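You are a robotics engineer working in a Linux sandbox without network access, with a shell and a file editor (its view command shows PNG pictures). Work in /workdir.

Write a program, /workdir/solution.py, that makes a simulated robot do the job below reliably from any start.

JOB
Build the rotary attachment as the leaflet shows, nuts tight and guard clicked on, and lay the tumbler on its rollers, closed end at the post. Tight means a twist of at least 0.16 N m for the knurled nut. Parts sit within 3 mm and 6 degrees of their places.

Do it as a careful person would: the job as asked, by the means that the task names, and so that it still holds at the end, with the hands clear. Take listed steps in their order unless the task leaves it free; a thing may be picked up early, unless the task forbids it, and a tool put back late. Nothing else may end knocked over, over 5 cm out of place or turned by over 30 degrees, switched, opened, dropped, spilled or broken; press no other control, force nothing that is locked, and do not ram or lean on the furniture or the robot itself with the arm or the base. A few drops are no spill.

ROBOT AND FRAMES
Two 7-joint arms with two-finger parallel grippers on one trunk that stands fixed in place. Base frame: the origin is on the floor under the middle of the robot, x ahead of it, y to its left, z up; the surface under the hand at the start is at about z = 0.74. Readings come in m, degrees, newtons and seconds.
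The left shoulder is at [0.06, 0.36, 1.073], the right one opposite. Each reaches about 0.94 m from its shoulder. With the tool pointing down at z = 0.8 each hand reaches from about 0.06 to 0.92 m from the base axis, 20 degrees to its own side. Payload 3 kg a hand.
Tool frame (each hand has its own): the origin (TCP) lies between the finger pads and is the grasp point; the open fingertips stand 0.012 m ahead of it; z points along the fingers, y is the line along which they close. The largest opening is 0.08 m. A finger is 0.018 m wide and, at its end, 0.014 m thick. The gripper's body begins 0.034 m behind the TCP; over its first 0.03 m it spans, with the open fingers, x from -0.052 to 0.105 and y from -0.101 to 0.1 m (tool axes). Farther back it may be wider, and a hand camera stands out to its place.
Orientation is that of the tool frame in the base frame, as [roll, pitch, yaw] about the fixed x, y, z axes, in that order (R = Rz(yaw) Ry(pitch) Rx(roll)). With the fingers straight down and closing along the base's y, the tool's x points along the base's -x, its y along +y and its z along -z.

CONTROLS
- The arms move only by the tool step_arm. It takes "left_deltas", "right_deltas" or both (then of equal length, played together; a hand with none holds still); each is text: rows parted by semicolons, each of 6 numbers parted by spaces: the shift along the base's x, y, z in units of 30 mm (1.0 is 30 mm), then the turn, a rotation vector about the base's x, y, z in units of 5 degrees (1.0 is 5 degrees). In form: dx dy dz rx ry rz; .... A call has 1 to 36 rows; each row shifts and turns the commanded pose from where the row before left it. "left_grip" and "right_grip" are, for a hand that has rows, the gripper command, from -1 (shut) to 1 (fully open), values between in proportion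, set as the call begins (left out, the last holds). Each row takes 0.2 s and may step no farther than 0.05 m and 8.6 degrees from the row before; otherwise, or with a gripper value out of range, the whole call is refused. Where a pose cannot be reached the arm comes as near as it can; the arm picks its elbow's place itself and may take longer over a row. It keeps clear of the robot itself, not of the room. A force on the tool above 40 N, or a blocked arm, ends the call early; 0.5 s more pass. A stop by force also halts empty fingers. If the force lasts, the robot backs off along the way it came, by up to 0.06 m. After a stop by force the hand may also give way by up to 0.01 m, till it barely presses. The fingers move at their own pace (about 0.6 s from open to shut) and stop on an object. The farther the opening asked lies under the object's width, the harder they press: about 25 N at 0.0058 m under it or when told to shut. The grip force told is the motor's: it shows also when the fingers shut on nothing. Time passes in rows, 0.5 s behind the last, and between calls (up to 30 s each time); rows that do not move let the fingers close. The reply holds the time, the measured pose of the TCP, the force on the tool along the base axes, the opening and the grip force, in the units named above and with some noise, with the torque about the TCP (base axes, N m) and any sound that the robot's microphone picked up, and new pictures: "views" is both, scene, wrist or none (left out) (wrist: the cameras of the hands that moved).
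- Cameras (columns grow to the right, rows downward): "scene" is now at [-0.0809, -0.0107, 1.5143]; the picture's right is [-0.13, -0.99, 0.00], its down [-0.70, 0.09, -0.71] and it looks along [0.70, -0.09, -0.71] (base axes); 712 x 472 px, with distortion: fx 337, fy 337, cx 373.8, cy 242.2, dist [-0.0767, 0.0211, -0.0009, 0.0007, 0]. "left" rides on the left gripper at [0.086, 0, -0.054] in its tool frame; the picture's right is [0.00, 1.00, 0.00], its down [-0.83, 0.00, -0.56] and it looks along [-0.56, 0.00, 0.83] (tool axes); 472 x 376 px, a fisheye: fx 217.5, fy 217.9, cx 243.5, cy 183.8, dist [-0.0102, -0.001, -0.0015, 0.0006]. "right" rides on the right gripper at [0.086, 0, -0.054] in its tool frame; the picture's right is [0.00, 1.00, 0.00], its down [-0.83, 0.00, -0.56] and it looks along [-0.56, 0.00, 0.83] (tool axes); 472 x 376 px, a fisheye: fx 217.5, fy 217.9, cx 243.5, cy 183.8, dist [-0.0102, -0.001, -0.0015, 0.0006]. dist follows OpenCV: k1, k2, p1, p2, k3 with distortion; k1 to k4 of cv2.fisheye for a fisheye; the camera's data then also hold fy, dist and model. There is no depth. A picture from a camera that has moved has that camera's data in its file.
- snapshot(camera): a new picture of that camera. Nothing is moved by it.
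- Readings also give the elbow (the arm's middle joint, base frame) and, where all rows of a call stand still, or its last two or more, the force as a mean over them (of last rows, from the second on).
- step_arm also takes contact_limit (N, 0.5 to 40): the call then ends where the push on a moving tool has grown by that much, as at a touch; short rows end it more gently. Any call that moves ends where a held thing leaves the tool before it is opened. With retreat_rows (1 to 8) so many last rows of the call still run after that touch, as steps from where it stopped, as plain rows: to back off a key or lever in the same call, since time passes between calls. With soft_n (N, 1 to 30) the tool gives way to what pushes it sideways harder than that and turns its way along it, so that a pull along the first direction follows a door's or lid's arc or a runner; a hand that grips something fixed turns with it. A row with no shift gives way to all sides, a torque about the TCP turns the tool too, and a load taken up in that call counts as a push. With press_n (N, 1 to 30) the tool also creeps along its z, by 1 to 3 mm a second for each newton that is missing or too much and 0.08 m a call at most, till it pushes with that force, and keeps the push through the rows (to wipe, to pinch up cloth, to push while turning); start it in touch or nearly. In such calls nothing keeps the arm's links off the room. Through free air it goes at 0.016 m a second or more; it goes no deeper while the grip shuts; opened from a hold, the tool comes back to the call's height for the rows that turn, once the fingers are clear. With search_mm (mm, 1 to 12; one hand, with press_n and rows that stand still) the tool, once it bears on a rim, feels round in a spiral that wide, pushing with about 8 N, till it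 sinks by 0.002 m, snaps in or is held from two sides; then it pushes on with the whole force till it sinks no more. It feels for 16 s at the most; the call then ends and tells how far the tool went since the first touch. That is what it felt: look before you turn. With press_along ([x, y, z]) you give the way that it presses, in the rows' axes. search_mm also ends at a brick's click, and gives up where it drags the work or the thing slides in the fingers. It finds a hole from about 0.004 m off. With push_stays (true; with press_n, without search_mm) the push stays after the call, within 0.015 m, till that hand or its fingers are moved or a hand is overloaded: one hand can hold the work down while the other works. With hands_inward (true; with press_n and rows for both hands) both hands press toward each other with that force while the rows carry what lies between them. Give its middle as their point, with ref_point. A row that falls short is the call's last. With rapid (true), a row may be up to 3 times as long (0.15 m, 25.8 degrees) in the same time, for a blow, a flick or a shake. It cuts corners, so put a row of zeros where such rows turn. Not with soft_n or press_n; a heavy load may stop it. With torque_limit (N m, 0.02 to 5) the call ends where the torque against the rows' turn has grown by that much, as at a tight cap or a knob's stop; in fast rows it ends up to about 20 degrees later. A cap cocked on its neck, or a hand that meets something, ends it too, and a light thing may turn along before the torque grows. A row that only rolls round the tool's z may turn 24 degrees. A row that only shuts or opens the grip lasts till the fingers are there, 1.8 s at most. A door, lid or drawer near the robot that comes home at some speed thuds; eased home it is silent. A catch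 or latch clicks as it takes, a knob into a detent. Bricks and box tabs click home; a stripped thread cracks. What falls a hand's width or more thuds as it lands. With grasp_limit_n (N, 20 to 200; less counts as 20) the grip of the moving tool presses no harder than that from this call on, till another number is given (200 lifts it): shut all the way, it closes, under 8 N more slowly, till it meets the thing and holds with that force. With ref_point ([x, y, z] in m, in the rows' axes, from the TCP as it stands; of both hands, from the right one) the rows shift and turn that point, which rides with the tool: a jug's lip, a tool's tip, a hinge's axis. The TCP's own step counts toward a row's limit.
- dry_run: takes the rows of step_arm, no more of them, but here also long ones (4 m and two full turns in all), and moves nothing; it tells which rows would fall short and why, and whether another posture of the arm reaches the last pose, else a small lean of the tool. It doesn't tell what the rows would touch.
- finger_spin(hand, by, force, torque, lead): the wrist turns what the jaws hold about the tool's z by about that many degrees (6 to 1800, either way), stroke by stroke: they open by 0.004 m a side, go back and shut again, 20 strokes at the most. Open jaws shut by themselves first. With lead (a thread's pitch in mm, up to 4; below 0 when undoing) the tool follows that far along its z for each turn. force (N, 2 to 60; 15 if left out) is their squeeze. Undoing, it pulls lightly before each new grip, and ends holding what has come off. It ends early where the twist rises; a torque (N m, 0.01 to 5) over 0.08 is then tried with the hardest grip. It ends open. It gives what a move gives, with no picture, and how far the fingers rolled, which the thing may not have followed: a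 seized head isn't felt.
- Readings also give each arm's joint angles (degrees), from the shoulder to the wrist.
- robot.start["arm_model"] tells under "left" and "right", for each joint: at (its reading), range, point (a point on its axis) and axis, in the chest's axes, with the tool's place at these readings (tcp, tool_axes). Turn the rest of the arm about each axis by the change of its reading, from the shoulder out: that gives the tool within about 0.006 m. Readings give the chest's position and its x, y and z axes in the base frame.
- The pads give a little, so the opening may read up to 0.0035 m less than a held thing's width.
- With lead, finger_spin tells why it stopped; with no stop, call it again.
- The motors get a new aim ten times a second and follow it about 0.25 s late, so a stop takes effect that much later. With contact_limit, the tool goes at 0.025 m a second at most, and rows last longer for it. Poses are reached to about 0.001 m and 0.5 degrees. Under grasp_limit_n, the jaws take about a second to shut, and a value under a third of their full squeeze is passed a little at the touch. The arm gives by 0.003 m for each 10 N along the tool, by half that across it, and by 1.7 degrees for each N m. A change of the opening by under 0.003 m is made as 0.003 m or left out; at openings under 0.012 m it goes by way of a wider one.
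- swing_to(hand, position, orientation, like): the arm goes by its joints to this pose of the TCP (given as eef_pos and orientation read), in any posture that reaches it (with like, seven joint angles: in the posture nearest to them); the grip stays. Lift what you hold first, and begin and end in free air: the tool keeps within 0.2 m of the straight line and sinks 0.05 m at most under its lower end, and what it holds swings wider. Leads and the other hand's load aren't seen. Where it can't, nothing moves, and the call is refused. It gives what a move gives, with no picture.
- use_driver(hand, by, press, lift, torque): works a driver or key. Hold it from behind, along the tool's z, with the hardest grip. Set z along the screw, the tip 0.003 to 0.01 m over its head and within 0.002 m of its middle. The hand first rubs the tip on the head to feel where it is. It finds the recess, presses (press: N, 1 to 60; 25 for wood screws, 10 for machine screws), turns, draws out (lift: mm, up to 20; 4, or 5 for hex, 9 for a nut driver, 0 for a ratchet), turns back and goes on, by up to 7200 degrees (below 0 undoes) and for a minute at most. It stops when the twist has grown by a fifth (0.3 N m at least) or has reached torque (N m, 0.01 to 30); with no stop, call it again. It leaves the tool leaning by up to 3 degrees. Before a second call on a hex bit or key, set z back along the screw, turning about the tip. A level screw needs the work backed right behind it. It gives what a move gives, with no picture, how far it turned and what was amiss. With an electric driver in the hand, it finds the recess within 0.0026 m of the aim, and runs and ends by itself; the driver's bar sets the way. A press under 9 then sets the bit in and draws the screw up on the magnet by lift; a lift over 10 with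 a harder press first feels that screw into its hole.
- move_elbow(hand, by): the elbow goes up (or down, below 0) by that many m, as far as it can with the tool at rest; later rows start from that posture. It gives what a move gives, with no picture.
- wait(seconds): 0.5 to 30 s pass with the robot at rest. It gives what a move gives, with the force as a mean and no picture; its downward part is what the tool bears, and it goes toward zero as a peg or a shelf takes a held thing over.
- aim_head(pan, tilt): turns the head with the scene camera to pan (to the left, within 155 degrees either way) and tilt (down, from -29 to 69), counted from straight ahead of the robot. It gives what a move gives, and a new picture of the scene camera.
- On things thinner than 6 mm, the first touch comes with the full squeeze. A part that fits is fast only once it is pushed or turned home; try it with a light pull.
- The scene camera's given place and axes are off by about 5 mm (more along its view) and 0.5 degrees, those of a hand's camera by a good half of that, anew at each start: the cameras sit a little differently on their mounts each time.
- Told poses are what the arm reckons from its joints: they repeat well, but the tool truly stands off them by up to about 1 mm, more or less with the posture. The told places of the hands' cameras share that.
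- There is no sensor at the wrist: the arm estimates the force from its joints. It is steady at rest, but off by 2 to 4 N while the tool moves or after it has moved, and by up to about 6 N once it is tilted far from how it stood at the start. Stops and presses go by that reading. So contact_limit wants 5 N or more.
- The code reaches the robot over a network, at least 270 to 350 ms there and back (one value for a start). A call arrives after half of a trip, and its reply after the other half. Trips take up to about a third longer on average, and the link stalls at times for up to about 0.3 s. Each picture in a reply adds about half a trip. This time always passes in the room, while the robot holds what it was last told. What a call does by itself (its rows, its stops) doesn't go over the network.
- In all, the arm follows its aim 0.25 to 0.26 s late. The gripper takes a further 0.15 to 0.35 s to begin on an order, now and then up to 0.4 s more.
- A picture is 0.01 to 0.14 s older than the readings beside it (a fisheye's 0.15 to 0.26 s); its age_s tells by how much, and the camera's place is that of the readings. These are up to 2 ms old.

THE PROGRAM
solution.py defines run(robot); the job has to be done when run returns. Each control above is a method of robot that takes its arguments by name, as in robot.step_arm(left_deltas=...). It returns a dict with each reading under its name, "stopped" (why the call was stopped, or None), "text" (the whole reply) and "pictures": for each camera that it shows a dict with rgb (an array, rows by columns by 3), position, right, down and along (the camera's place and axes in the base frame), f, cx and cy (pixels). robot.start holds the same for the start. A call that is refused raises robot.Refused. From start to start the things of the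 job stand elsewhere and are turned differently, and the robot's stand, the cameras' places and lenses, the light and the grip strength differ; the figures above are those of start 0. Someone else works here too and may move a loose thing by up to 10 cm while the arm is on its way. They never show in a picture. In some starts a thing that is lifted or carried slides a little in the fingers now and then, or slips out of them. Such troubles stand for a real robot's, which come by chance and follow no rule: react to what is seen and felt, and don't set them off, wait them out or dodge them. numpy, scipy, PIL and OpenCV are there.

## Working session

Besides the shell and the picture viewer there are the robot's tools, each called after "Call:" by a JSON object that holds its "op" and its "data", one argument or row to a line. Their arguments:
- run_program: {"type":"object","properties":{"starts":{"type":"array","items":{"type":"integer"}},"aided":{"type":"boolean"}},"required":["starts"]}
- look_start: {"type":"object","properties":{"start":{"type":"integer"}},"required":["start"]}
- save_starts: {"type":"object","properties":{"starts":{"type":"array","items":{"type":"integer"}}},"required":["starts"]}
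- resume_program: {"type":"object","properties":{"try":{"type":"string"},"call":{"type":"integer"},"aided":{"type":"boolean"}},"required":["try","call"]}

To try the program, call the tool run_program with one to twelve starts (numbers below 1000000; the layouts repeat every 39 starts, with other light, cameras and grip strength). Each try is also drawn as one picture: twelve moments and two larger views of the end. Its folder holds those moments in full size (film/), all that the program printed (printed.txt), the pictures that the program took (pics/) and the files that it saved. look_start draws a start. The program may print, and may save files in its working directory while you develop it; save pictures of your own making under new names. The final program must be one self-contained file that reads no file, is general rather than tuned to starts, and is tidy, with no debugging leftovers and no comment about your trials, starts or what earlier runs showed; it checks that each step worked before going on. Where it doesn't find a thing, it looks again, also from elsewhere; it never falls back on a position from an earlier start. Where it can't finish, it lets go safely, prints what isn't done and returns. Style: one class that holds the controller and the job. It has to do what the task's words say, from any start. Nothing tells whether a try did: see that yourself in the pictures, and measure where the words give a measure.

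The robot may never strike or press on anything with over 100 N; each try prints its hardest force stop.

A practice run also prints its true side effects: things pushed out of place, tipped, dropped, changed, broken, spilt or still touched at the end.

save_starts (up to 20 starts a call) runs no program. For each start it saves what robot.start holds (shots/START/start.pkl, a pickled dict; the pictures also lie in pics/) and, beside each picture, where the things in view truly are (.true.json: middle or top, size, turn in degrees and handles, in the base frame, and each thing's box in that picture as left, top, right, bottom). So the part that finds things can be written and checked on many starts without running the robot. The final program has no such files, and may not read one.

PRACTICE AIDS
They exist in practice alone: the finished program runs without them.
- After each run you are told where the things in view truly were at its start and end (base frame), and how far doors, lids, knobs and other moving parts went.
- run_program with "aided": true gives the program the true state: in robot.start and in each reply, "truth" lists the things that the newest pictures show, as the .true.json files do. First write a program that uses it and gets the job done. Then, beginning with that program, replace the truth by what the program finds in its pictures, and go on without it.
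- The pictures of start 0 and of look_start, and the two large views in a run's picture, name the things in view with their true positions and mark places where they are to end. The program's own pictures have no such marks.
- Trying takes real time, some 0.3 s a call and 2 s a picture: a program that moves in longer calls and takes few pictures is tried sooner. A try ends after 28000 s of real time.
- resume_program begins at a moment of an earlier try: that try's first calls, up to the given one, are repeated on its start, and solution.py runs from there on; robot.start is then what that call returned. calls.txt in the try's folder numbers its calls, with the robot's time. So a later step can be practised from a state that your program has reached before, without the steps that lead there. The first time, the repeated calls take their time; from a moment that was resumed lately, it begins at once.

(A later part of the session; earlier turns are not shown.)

```bash
cd /workdir; cat parts/d_plan.py
```

```text
# ----------------------------------------------------------------------------- reach and clearance

DOWN = np.diag([-1.0, 1.0, -1.0])
REACH = 0.709
WRIST_RADIUS = 0.06
AREA = ((0.42, 1.04), (-0.54, 0.58))
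MAP_CORNER, MAP_SIZE = np.array([0.3, -0.7]), (850, 1450)
PUT_SPARE = 6 * MM
BACK_OFF = 35 * MM
HOP_COST = 3.5


def pointing(yaw, lean):
    """A tool orientation: straight down with the camera toward the robot, leaned forward, then turned."""
    return rot(Z, yaw) @ rot(Y, -lean) @ DOWN


def posture(hand, tools):
    """For tool poses: the centres of the wrist and of the plate beside it, the wrist's distance from the shoulder and its roll."""
    shoulder = np.array([0.06, 0.36 * HANDS[hand], 1.073])
    along = tools[..., :3, 2]
    flange = tools[..., :3, 3] - 0.21 * along
    backward = unit(shoulder - flange)
    forearm = backward + 0.5 * Z
    offset = unit(forearm - (forearm * along).sum(-1, keepdims=True) * along)
    wrist = flange + 0.088 * offset
    roll = np.degrees(np.arctan2((offset * tools[..., :3, 1]).sum(-1), (offset * tools[..., :3, 0]).sum(-1)))
    bulges = np.stack([wrist, wrist + 0.08 * HANDS[hand] * np.cross(offset, along)], -2)
    return bulges, np.linalg.norm(wrist - shoulder, axis=-1), (roll * HANDS[hand] + 225) % 360 - 225


def blend(hand, a, b, pace=0.045):
    """Poses that ease from a to b, at most a pace apart, turning the way round that the last joint allows."""
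    tilts, yaws = [], []
    for pose in (a, b):
        tilt = swing(-Z, pose[:3, 2])
        upright = tilt.T @ pose[:3, :3]
        yaw = math.degrees(math.atan2(-upright[0, 1], upright[1, 1]))
        heading = math.degrees(math.atan2(pose[1, 3] - 0.36 * HANDS[hand], pose[0, 3] - 0.06))
        expected = heading + posture(hand, pose)[2] * HANDS[hand]
        tilts.append(rotvec(tilt))
        yaws.append(expected + (yaw - expected + 180) % 360 - 180)

    def at(t):
        tilt = cv2.Rodrigues(tilts[0] + t * (tilts[1] - tilts[0]))[0]
        return frame(a[:3, 3] + t * (b[:3, 3] - a[:3, 3]), tilt @ rot(Z, yaws[0] + t * (yaws[1] - yaws[0])) @ DOWN)

    turn = max(100 * math.degrees(np.linalg.norm(rotvec(at(t + 0.01)[:3, :3] @ at(t)[:3, :3].T))) for t in (0, 0.3, 0.5, 0.7, 1))
    count = math.ceil(1.5 * max(np.linalg.norm(b[:3, 3] - a[:3, 3]) / pace, turn / 8.2, 0.1))
    return [at(t * t * (3 - 2 * t)) for t in np.arange(1, count + 1) / count]


def upward(tool):
    """The direction nearest to straight up in which the pads slide along what they hold."""
    return unit(Z - tool[2, 1] * tool[:3, 1])


def way_out(tool, opening, kind, pose):
    """The direction in which the open fingers get off a thing: up or, from under a part of it, well backward."""
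    tips = carry(tool, hand_points(round(opening / MM))[0])
    ways = [unit((1 - back) * upward(tool) - back * tool[:3, 2]) for back in (0, 0.4, 0.7, 1, 1.3)]
    swept = [carry(inverse(pose), tips + np.arange(4, 60, 4)[:, None, None] * MM * way) for way in ways[:-1]]
    rooms = np.minimum([gap(kind.shape, points).min() for points in swept], MM)
    first = np.argmax(rooms > rooms.max() - 2 * MM)
    return ways[first + (first > 0)]


def arch(needs):
    """Heights for the rows of a move that are nowhere under the needs; they rise late and sink early."""
    rows = np.arange(len(needs))
    heights = (needs - 15 * MM * np.maximum(0, np.abs(rows[:, None] - rows) - 2)).max(1)
    return np.minimum(np.maximum.accumulate(heights), np.maximum.accumulate(heights[::-1])[::-1])


def lifted(pose, height):
    return shifted(pose, (height - pose[2, 3]) * Z)


def widened(heights, radius):
    return cv2.dilate(heights, cv2.getStructuringElement(cv2.MORPH_ELLIPSE, (2 * radius + 1,) * 2))


def relief_of(things, strangers=None):
    """The height map of the table with these things on it."""
    heights = np.full(MAP_SIZE, TABLE, np.float32) if strangers is None else strangers.copy()
    for thing in things:
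        key = np.round(thing.pose, 4).tobytes()
        if getattr(thing, 'relief', (None,))[0] != key:
            points = (carry(thing.pose, thing.kind.skin)[:, :2] - MAP_CORNER) / MM
            low = np.clip(points.min(0).astype(int), 0, np.array(MAP_SIZE) - 1)
            high = np.clip(points.max(0).astype(int) + 2, low + 1, MAP_SIZE)
            xs, ys = (MAP_CORNER[i] + np.arange(low[i], high[i]) * MM for i in (0, 1))
            thing.relief = key, low, from_above(thing.kind.shape, thing.pose, xs, ys)[0]
        _, (i, j), relief = thing.relief
        patch = heights[i:i + relief.shape[0], j:j + relief.shape[1]]
        np.maximum(patch, relief, out=patch)
    return heights


def cleared(strangers, thing):
    """A height map of unknown things, without what has turned out to be this thing."""
    strangers = strangers.copy()
    outline = (carry(thing.pose, thing.kind.skin)[:, 1::-1] - MAP_CORNER[::-1]) / MM
    hull = cv2.convexHull(outline.astype(np.int32))
    cv2.fillConvexPoly(strangers, hull, TABLE)
    cv2.polylines(strangers, [hull], True, TABLE, 36)
    return strangers


def terrain(things, strangers):
    """That height map, widened by several margins, with the reach and the spare opening that plans may use."""
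    heights = relief_of(things, strangers)
    near = widened(heights, 5)
    clear = widened(near, 7)
    return Record(bare=heights, close=widened(heights, 2), near=near, clear=clear, far=cv2.dilate(clear, np.ones((85, 85))),
                  slack=0, spare=10 * MM)


def tight(ground, slack=1):
    """The same ground with the least margins that will do."""
    near = ground.near if ground.slack else ground.close
    return Record(**{**vars(ground), 'close': ground.bare, 'near': near, 'slack': slack, 'spare': 4.5 * MM})


def levelled(kind, pose):
    """The nearest pose in which a thing has one of its resting sides down."""
    up = pose[2, :3]
    if kind.round and abs(up[2]) < 0.7:
        rest = unit(up * [1, 1, 0])
    else:
        rest = np.eye(3)[np.abs(up).argmax()] * np.sign(up[np.abs(up).argmax()])
    return turned(pose, swing(pose[:3, :3] @ rest, Z), carry(pose, kind.middle))


def settled(kind, pose, heights, eye):
    """A pose slid along the line of sight until the thing bears on a height map."""
    points = carry(pose, kind.skin)
    floor = np.min([under(heights, points + 2 * MM * side) for side in (X, -X, Y, -Y)], 0)
    rises = floor - points[:, 2]
    rise = rises[rises < 12 * MM].max(initial=TABLE - points[:, 2].min())
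    sight = carry(pose, kind.middle) - eye
    return shifted(pose, rise * sight / sight[2])


def locate(thing, views, others, spans, askew=True):
    """Fits a loose thing to the views: level on what it stands on, or askew if that matches clearly better.

    A single view tells little of depth, so there the thing keeps its height and tilt unless they are clearly wrong.
    """
    kind = thing.kind
    heights, eye = relief_of(others), np.mean([eye_of(view)[:3, 3] for view in views], 0)
    free = Record(kind=kind, pose=thing.pose, quality=0)
    if askew or kind.loose:
        fit([free], views, others, [ASKEW], spans)
    best = Record(kind=kind, pose=settled(kind, levelled(kind, free.pose), heights, eye) if kind.seats else free.pose)
    fit([best], views, others, [RESTING], spans)
    distance, turn = mismatch(kind, best.pose, free.pose)
    leeway = (5.5 if len(views) > 1 else 12) * MM
    if distance + kind.radius * math.radians(turn) < leeway and turn < 4:
        best.quality = max(best.quality, free.quality - 0.03)
    elif free.quality > best.quality + 0.04:
        best, bearing = free, settled(kind, free.pose, heights, eye)
        sunk = max(0, TABLE - carry(free.pose, kind.skin)[:, 2].min())
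        if abs(bearing[2, 3] - free.pose[2, 3]) < leeway / 2 + sunk:
            best.pose = bearing
    if len(views) == 1:
        kept = Record(kind=kind, pose=thing.pose)
        fit([kept], views, others, [RESTING], spans)
        best = kept if kept.quality > best.quality - 0.05 else best
    thing.pose, thing.quality, thing.support = best.pose, best.quality, best.support


def under(layer, points):
    """The values of a map under points."""
    i = np.clip((points[..., 0] - MAP_CORNER[0]) / MM + 0.5, 0, MAP_SIZE[0] - 1).astype(np.int32)
    j = np.clip((points[..., 1] - MAP_CORNER[1]) / MM + 0.5, 0, MAP_SIZE[1] - 1).astype(np.int32)
    return layer[i, j]


def headroom(heights, points):
    """How far the lowest of each set of points stands above a height map."""
    return (points[..., 2] - under(heights, points)).min(-1)


def spread_over(poses, points):
    """Points carried by each of many poses."""
    poses = np.asarray(poses, np.float32)
    return points.astype(np.float32) @ poses[:, :3, :3].transpose(0, 2, 1) + poses[:, None, :3, 3]


@lru_cache(None)
def hand_points(opening_mm):
    """Points on the fingers at an opening, and points on the rest of the hand."""
    body = np.vstack([skin(HAND_BODY[:-1], 10 * MM), skin(HAND_BODY[-1:], 18 * MM)])
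    return skin(fingers(opening_mm * MM), 5.5 * MM), body[gap(HAND_BODY, body) > -MM]


def lowest(tools, opening):
    """The lowest height that the hand needs to itself in each tool pose."""
    tips, body = ((tools[:, 2, :3] @ points.T).min(1) for points in hand_points(round(opening / MM)))
    return tools[:, 2, 3] + np.minimum(tips - MM, body - 3 * MM)


def touching(points, leans):
    """Tool poses in which the tips of the shut fingers rest on one of some points: for each point, each lean and many headings."""
    tips = hand_points(0)[0]
    tools = []
    for lean, yaw in itertools.product(leans, range(0, 360, 15)):
        spots = tips[tips[:, 2] > 0.011] @ pointing(yaw, lean).T
        tools.append(frame(-spots[spots[:, 2] < spots[:, 2].min() + 0.5 * MM].mean(0), pointing(yaw, lean)))
    return np.array([shifted(tool, point) for point in points for tool in tools])


def lean_of(tools):
    return np.degrees(np.arccos(np.clip(-tools[..., 2, 2], -1, 1)))


def crowding(tools, opening, ground):
    """A cost for how near the hand comes to things in each tool pose; infinite where it would touch."""
    tips, body = hand_points(round(opening / MM))
    tips = spread_over(tools, tips)
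    rows = np.nonzero(headroom(ground.close, tips) > (0.8 - ground.slack) * MM)[0]
    tips, body = tips[rows], spread_over(tools[rows], body)
    cost = np.full(len(tools), np.inf)
    cost[rows] = (0.7 * (headroom(ground.near, tips) < 2 * MM) + 0.2 * (headroom(ground.clear, tips) < 2 * MM)
                  + np.clip(1 - headroom(ground.clear, body) / (12 * MM), 0, 1.5))
    cost[rows[headroom(ground.near, body) < (2.5 - 1.5 * ground.slack) * MM]] = np.inf
    return cost


def rate(hand, tools, opening, ground):
    """A cost for each tool pose; infinite where the arm cannot take it or the hand would touch something."""
    (wrist, stretch, roll), lean = posture(hand, tools), lean_of(tools)
    able = (stretch < REACH + 4 * MM * ground.slack) & (stretch > 0.3) & (np.abs(roll + 45) < 153 + 6 * ground.slack)
    able &= (lean < 68 + 6 * ground.slack) & (headroom(ground.far, wrist) > WRIST_RADIUS)
    cost = np.where(able, (lean / 30) ** 2 + (np.maximum(stretch - 0.68, 0) / 0.02) ** 2 + ((roll + 40) / 190) ** 4, np.inf)
    for rows in np.array_split(np.nonzero(able)[0], able.sum() // 300 + 1):
        cost[rows] += crowding(tools[rows], opening, ground)
    return cost


def grasps_of(kind):
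    """The ways to hold a kind of thing: tool poses in its frame, with the widths and costs."""
    if not hasattr(kind, 'grasps'):
        pad = np.array([(x, 0, z) for x in range(-7, 8, 2) for z in range(-4, 11, 2)]) * MM
        found, bulk = [], [solid for solid in kind.shape if solid.half.min() > 0.5 * MM]
        for (point, axis, width, cost), sign in itertools.product(kind.pinches, (1,) if len(kind.turns) > 1 else SIDES):
            tips, body = hand_points(width + 6)
            body = body[body[:, 2] > -0.09]
            for lean, back in itertools.product(np.arange(-180, 180, 7.5), (0, 3, 6, 9)):
                along = rot(axis, lean) @ -(X if axis[2] else Z)
                tool = frame(np.array(point) * MM - (PAD_CENTRE + back * MM) * along,
                             np.array([np.cross(sign * axis, along), sign * axis, along]).T)
                touch = (gap(bulk, carry(tool, pad + width * MM / 2 * Y)) < 0.5 * MM).mean()
                if touch > 0.14 and all(gap(bulk, carry(tool, points)).min() > room for points, room in ((tips, 1.5 * MM), (body, 3 * MM))):
                    found.append((tool, width * MM, cost + back / 8 + (0.12 / touch) ** 2))
        kind.grasps = Record(**dict(zip(('tool', 'width', 'cost'), map(np.array, zip(*found)))))
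    return kind.grasps


def rough_grips(hand, thing, ground, count=10):
    """The best ways to get the pads round a thing, square to its faces or not: (cost, tool pose, width)."""
    kind, points = thing.kind, carry(thing.pose, thing.kind.skin).astype(np.float32)
    turns = [pointing(yaw, lean) @ rot(X, roll) for yaw in range(0, 360, 15) for lean in range(-60, 61, 15)
             for roll in (0, 15, -15, 30, -30)]
    centres = carry(thing.pose, np.unique([kind.middle] + [np.array(pinch[0]) * MM for pinch in kind.pinches], axis=0))
    found = []
    for centre, back in itertools.product(centres, (3 * MM, 8 * MM)):
        tools = np.array([frame(centre - back * turn[:, 2], turn) for turn in turns], np.float32)
        tools = tools[posture(hand, tools)[1] < REACH + 8 * MM]
        near = points[np.linalg.norm(points - centre, axis=1) < 0.06]
        x, y, z = np.moveaxis((near - tools[:, None, :3, 3]) @ tools[:, :3, :3] - PAD_CENTRE * Z, -1, 0)
        quarters = np.array([(np.abs(x - a) < 4.5 * MM) & (np.abs(z - b) < 4.5 * MM)
                             for a in (4.5 * MM, -4.5 * MM) for b in (4.5 * MM, -4.5 * MM)])
        faces = np.array([np.where(quarters, side * y, -1).max(2) for side in SIDES])
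        high, low = faces.max(1)
        uneven = np.minimum(faces.max(1, keepdims=True) - faces, 6 * MM).sum((0, 1)) / (8 * MM)
        tools[:, :3, 3] += ((high - low) / 2)[:, None] * tools[:, :3, 1]
        widths = np.ceil((high + low) / (3 * MM)) * 3 * MM
        for width in np.unique(widths[(widths > 8 * MM) & (widths < 0.07)]):
            rows = np.nonzero((widths == width) & (uneven < 4.5))[0]
            costs = rate(hand, tools[rows], width + 8 * MM, ground) + 2 * uneven[rows] + 4 * np.abs(tools[rows, 2, 1])
            found += [(cost, tools[row].astype(float), float(width)) for cost, row in zip(costs, rows) if cost < np.inf]
    clear = (grip for grip in sorted(found, key=lambda grip: grip[0])[:400] if gap(kind.shape, carry(
        inverse(thing.pose) @ grip[1], np.vstack(hand_points(round(grip[2] / MM) + 8)))).min() > 1.5 * MM)
    return list(itertools.islice(clear, count))


def squared(kind, grip, width):
    """What a rough grip becomes as the pads turn the thing square to them at some width; None if no faces fit that."""
    pads = carry(grip, PAD_CENTRE * Z)
    axes = [side * axis for _, axis, across, _ in kind.pinches for side in SIDES if -3.5 < width / MM - across < 2.5]
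    if kind.round and axes:
        axes = [unit(grip[:3, 1] * [1, 1, 0])]
    if not axes:
        return None
    axis = max(axes, key=lambda axis: axis @ grip[:3, 1])
    centre = np.array(kind.pinches[0][0]) * MM * Z
    return shifted(turned(grip, swing(grip[:3, 1], axis), pads), axis * ((centre - pads) @ axis))


def alike(kind, pose):
    """The poses in which a thing looks the same as in this one."""
    if not kind.round:
        return pose @ kind.turns
    level = math.degrees(math.atan2(pose[2, 1], pose[2, 0])) if abs(pose[2, 2]) < 0.995 else 0
    return np.array([pose @ frame(turn=rot(Z, level + a)) for a in np.arange(0, 360, 15 if abs(pose[2, 2]) > 0.5 else 5)])


def eased(kind, pose, tools, opening):
    """Ways to let go of a thing so that it comes to rest in a pose, from the tool poses that hold it there; with costs.

    Beside those poses, these are tipped toward upright as far as the thing still falls back onto the
    same side. All are raised a little where the hand would otherwise touch the floor.
    """
    points, core = carry(pose, kind.skin), carry(pose, kind.core)
    floor = points[:, 2].min()
    tools = np.tile(tools, (2, 1, 1))
    along = tools[:, :3, 2]
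    foot = unit(along * [1, 1, 0]) @ (points[points[:, 2] < floor + 0.7 * MM] - core).T
    toppling = np.degrees(np.arctan2(np.minimum(foot.max(1), -foot.min(1)), core[2] - floor))
    tip = np.clip(np.minimum(np.maximum(0.6 * toppling, toppling - 12), lean_of(tools) - 20), 0, 48)
    tip[:len(tip) // 2] = 0
    turns = Rotation.from_rotvec(np.radians(tip)[:, None] * unit(np.cross(along, -Z))).as_matrix()
    tools[:, :3, 3] -= core
    tools[:, :3] = turns @ tools[:, :3]
    tools[:, :3, 3] += core
    tools[:, 2, 3] += floor - core[2] - (turns[:, 2] @ (points - core).T).min(1)
    drop = np.clip(floor - lowest(tools, opening), 0, np.where(toppling > 55, 45 * MM, 6 * MM))
    tools[:, 2, 3] += drop
    return tools, np.where(tip > 0, 1 + tip / 10, 0) + drop / (3 * MM)


def stances(kind, pose, grips, opening, slack, ease):
    """The tool poses in which grips hold a thing over a bare table: the grips' numbers, the poses and their costs."""
    tools = alike(kind, pose)[None] @ grips[:, None]
    rows, tools = np.repeat(np.arange(len(grips)), tools.shape[1]), tools.reshape(-1, 4, 4)
    steep = tools[:, 2, 2] < (0.4 if ease else -0.25)
    if kind.round and not slack:
        steep &= np.abs(tools[:, 2, 1]) < 0.6
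    rows, tools, costs = rows[steep], tools[steep], np.zeros(steep.sum())
    if ease and len(rows):
        rows, (tools, costs) = np.tile(rows, 2), eased(kind, pose, tools, opening)
    tilt = np.degrees(np.arcsin(np.clip(np.abs(tools[:, 2, 1]), 0, 1)))
    most = 12 if kind is TUMBLER else 47 if ease else 35 if slack else 8
    fit = (tilt < most) & (tools[:, 2, 2] < -0.25)
    fit[fit] = lowest(tools[fit], opening) > TABLE - (0.1 + 2 * slack) * MM
    return rows[fit], tools[fit], (costs + tilt / 15)[fit]


def holds(hand, kind, poses, grips, widths, spare, ground, known=0, ease=False, tries=None):
    """For poses of a thing that have the same side down, and for each grip: the least cost and the tool pose that has it.

    Costs known from the other end of the way are added. With tries, only so many likely grips of each width are rated.
    """
    costs, best = np.full((len(poses), len(grips)), np.inf), np.zeros((len(poses), len(grips), 4, 4), np.float32)
    known, highest = known + np.zeros(len(grips)), max(poses, key=lambda pose: pose[2, 3])
    for width in np.unique(widths[np.isfinite(known)]):
        opening, chosen = min(width + spare, 0.08), np.nonzero((widths == width) & np.isfinite(known))[0]
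        rows, tools, extra = stances(kind, highest, grips[chosen], opening, ground.slack, ease)
        rows, extra = chosen[rows], extra + known[chosen[rows]]
        sunk = lowest(tools, opening) < carry(highest, kind.skin)[:, 2].min() - 0.3 * MM
        likely = list(dict.fromkeys(rows[np.argsort(extra + (lean_of(tools) / 30) ** 2 + 4 * sunk)]))[:tries]
        rows, tools, extra = (column[np.isin(rows, likely)] for column in (rows, tools, extra))
        placed = (np.array(poses) @ inverse(highest))[:, None] @ tools
        rated = rate(hand, placed.reshape(-1, 4, 4), opening, ground).reshape(len(poses), -1) + extra
        for row in np.unique(rows[np.isfinite(rated).any(0)]):
            mine = np.nonzero(rows == row)[0]
            choice = np.arange(len(poses)), mine[rated[:, mine].argmin(1)]
            costs[:, row], best[:, row] = rated[choice], placed[choice]
    return costs, best


def hold(hand, kind, pose, grip, opening, ground):
    """The best tool pose that holds a thing in this pose with this grip; None if there is none."""
    for margins in (ground, tight(ground)):
        costs, tools = holds(hand, kind, [pose], grip[None], np.array([opening]), 0, margins)
        if np.isfinite(costs[0, 0]):
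            return tools[0, 0]
    return None


def free_spots(kind, up, ground, allowed, dislike, count=14):
    """Poses in which a thing can be set down on bare, level ground, in the least disliked places."""
    upright = abs(up[2]) > 0.9
    yaws = (0,) if upright and kind.round else range(0, 180 if upright and len(kind.turns) == 2 else 360, 30)
    models = np.array([resting(kind, up, yaw, (0, 0, 0)) for yaw in yaws])
    points = spread_over(models, skin(kind.shape, 9 * MM))
    places = np.array(list(itertools.product(np.arange(0.53, 0.92, 0.012), np.arange(-0.4, 0.52, 0.012), [0])))
    places = places[under(allowed, places)]
    chosen, poses = [], []
    for place in places[np.argsort(dislike(places))]:
        if len(chosen) < count and all(np.linalg.norm(place - other) > 0.04 for other in chosen):
            floor = under(ground.bare, points + place).min(1)
            level = (under(ground.clear, points + place).max(1) < floor + MM) & (floor < TABLE + 0.015)
            level &= under(allowed, points + place).all(1)
            poses += [shifted(model, place + height * Z) for model, height in zip(models[level], floor[level])]
            chosen += [place] * int(level.any())
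    return poses


def distance_from(point):
    """A dislike of places that grows with their distance from a point."""
    return lambda places: 3 * np.linalg.norm(places[..., :2] - point[:2], axis=-1)


def grasp_costs(hand, kind, poses, spare, ground, known=0, **options):
    """Costs and tool poses of all the grasps of a kind on a thing in some poses."""
    grasps = grasps_of(kind)
    return holds(hand, kind, poses, grasps.tool, grasps.width, spare, ground, known, **options)


def turning_cost(kind, pose):
    """What it costs to put a thing in straight from a pose: all but the long round ones are stood upright first."""
    return 2 * HOP_COST * (angle(pose[2, :3], Z) > 12 and (kind is NUT or not kind.round))


def stopovers(kind, ups, finals, ground, allowed, dislike, hops=1, most=np.inf):
    """Where a thing can be set down on its way: for each side that may point up, the best spots and their costs.

    The costs cover all that is left to do, in up to so many hops; finals tells for each hand what each
    grasp costs at the goal.
    """
    sides = [Record(spots=np.array(spots), rest=np.inf, toll=HOP_COST + 3 * (up is not kind.rests[0]) + dislike(np.array(spots)[:, :3, 3]))
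             for up in ups if (spots := free_spots(kind, up, ground, allowed, dislike))]
    onward, stops = finals, []
    for hop in range(hops):
        if hop:
            onward = {hand: np.min([(grasp_costs(hand, kind, spots, PUT_SPARE, ground, ease=True)[0] + costs[:, None]).min(0)
                                    for spots, costs in stops], 0) for hand in HANDS}
        stops = []
        for side in sides:
            for hand in HANDS:
                known = onward[hand] + grasps_of(kind).cost + (0 if hop else turning_cost(kind, side.spots[0]))
                side.rest = np.minimum(side.rest, grasp_costs(hand, kind, side.spots, ground.spare, ground, known, tries=12)[0].min(1))
            costs = np.minimum(side.rest, most) + side.toll
            best = np.argsort(costs)[:min(np.isfinite(costs).sum(), 40 if hop < hops - 1 else 90)]
            stops += [(side.spots[best], costs[best])] * (len(best) > 0)
        if not stops:
            break
    return stops


def cheapest(plans):
    return min(plans, key=lambda plan: plan.cost, default=Record(cost=np.inf))


def dearer(plan, by):
    return Record(**{**vars(plan), 'cost': plan.cost + by})


def in_the_way(plan, height):
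    """A map of where something of this height would hinder the hand in a plan's poses."""
    tools, spoiled = np.array(plan.tools), np.zeros(MAP_SIZE, np.uint8)
    points = spread_over(tools, np.vstack(hand_points(round(plan.width / MM) + 10))).reshape(-1, 3)
    for places, room, radius in ((points, 0.015, 20), (posture(plan.hand, tools)[0].reshape(-1, 3), 0.065, 80)):
        for cell in (places[places[:, 2] < height + room, 1::-1] - MAP_CORNER[::-1]) / MM:
            cv2.circle(spoiled, cell.astype(int).tolist(), radius, 1, -1)
    return spoiled > 0


def floor_votes(views, things, points):
    """For each point: how many views see past it at all, and how many see table, bench, tape or anything known."""
    votes = np.zeros(points.shape[:-1] + (5,), int)
    for view in views:
        if view.floor is None or view.floor[0] != len(things):
            floors = [likeness(view, 'table') > 0.4, likeness(view, 'bench') > 0.4, likeness(view, 'yellow') > 0.3]
            plain = np.max(floors + [covered(view, [(t.kind.shape, t.pose) for t in things], 3)], 0)
            plain = np.maximum(plain, cv2.dilate(floors[2].astype(np.float32), np.ones((5, 5))))
            view.floor = len(things), np.array([open_field(view), *floors, plain], np.float32)
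        pixels = project(view, points)
        seen = np.stack([sample(layer, pixels) > 0.5 for layer in view.floor[1]], -1)
        votes += seen & seen[..., :1] & (np.linalg.norm(points - eye_of(view)[:3, 3], axis=-1, keepdims=True) < 0.55)
    return np.moveaxis(votes, -1, 0)


def coarse_grid():
    xs, ys = (MAP_CORNER[i] + np.arange(2, MAP_SIZE[i], 4) * MM for i in (0, 1))
    return np.stack(np.meshgrid(xs, ys, [TABLE], indexing='ij'), -1)[:, :, 0]


def full_size(layer):
    return cv2.resize(layer, MAP_SIZE[::-1], interpolation=cv2.INTER_NEAREST)


def table_outlines(views, home):
    """Two maps: the robot's own desk around y = home, up to the neighbour's tape, and where any table top is."""
    grid, maps = coarse_grid(), []
    seen, table, bench, tape, _ = floor_votes(views, [], grid)
    for bare, rim in ((table, 11), (table + bench, 3)):
        bare = cv2.morphologyEx((bare > 0.6 * seen).astype(np.uint8), cv2.MORPH_OPEN, np.ones((5, 5)))
        top = np.zeros(bare.shape, np.uint8)
        cv2.fillConvexPoly(top, cv2.convexHull(cv2.findNonZero(bare)), 1)
        maps.append(cv2.erode(top, np.ones((rim, rim))))
    length = np.convolve((tape > 0.5 * seen).sum(0), np.ones(3) / 3, 'same') * 4 * MM
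    if length.max() > 0.15:
        border = grid[0, length.argmax(), 1]
        maps[0][(grid[..., 1] - border) * (border - home) > 0] = 0
    return [full_size(layer) > 0 for layer in maps]


def carve(views, things, desk, table_top):
    """A height map of whatever else stands on the table: the space through which the views do not see past.

    On the neighbour's table, whose things are as grey as it is, any doubt counts as an obstacle.
    """
    grid = coarse_grid()
    seen, table, bench, _, plain = floor_votes(views, things, grid)
    inner = cv2.erode(under(table_top, grid).astype(np.uint8), np.ones((11, 1))) > 0
    own = under(desk, grid)
    inner = np.where(own.any(0), own, inner)
    foreign = inner & ~own.any(0) & (table.sum(0) > bench.sum(0))
    standing = (inner & (seen > 1) & (plain == 0)) | (foreign & (plain < seen))
    standing = cv2.morphologyEx(standing.astype(np.uint8), cv2.MORPH_OPEN, np.ones((3, 3))) > 0
    heights = np.full(standing.shape, TABLE, np.float32)
    for level in np.arange(1, 20) * 0.01:
        heights[standing] = TABLE + level
        seen, *_, plain = floor_votes(views, things, grid[standing] + level * Z)
        standing[standing] = ((seen > 0) & (plain == 0)) | (foreign[standing] & ((level < 0.045) | (plain < 0.5 * seen)))
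    return full_size(heights)
```

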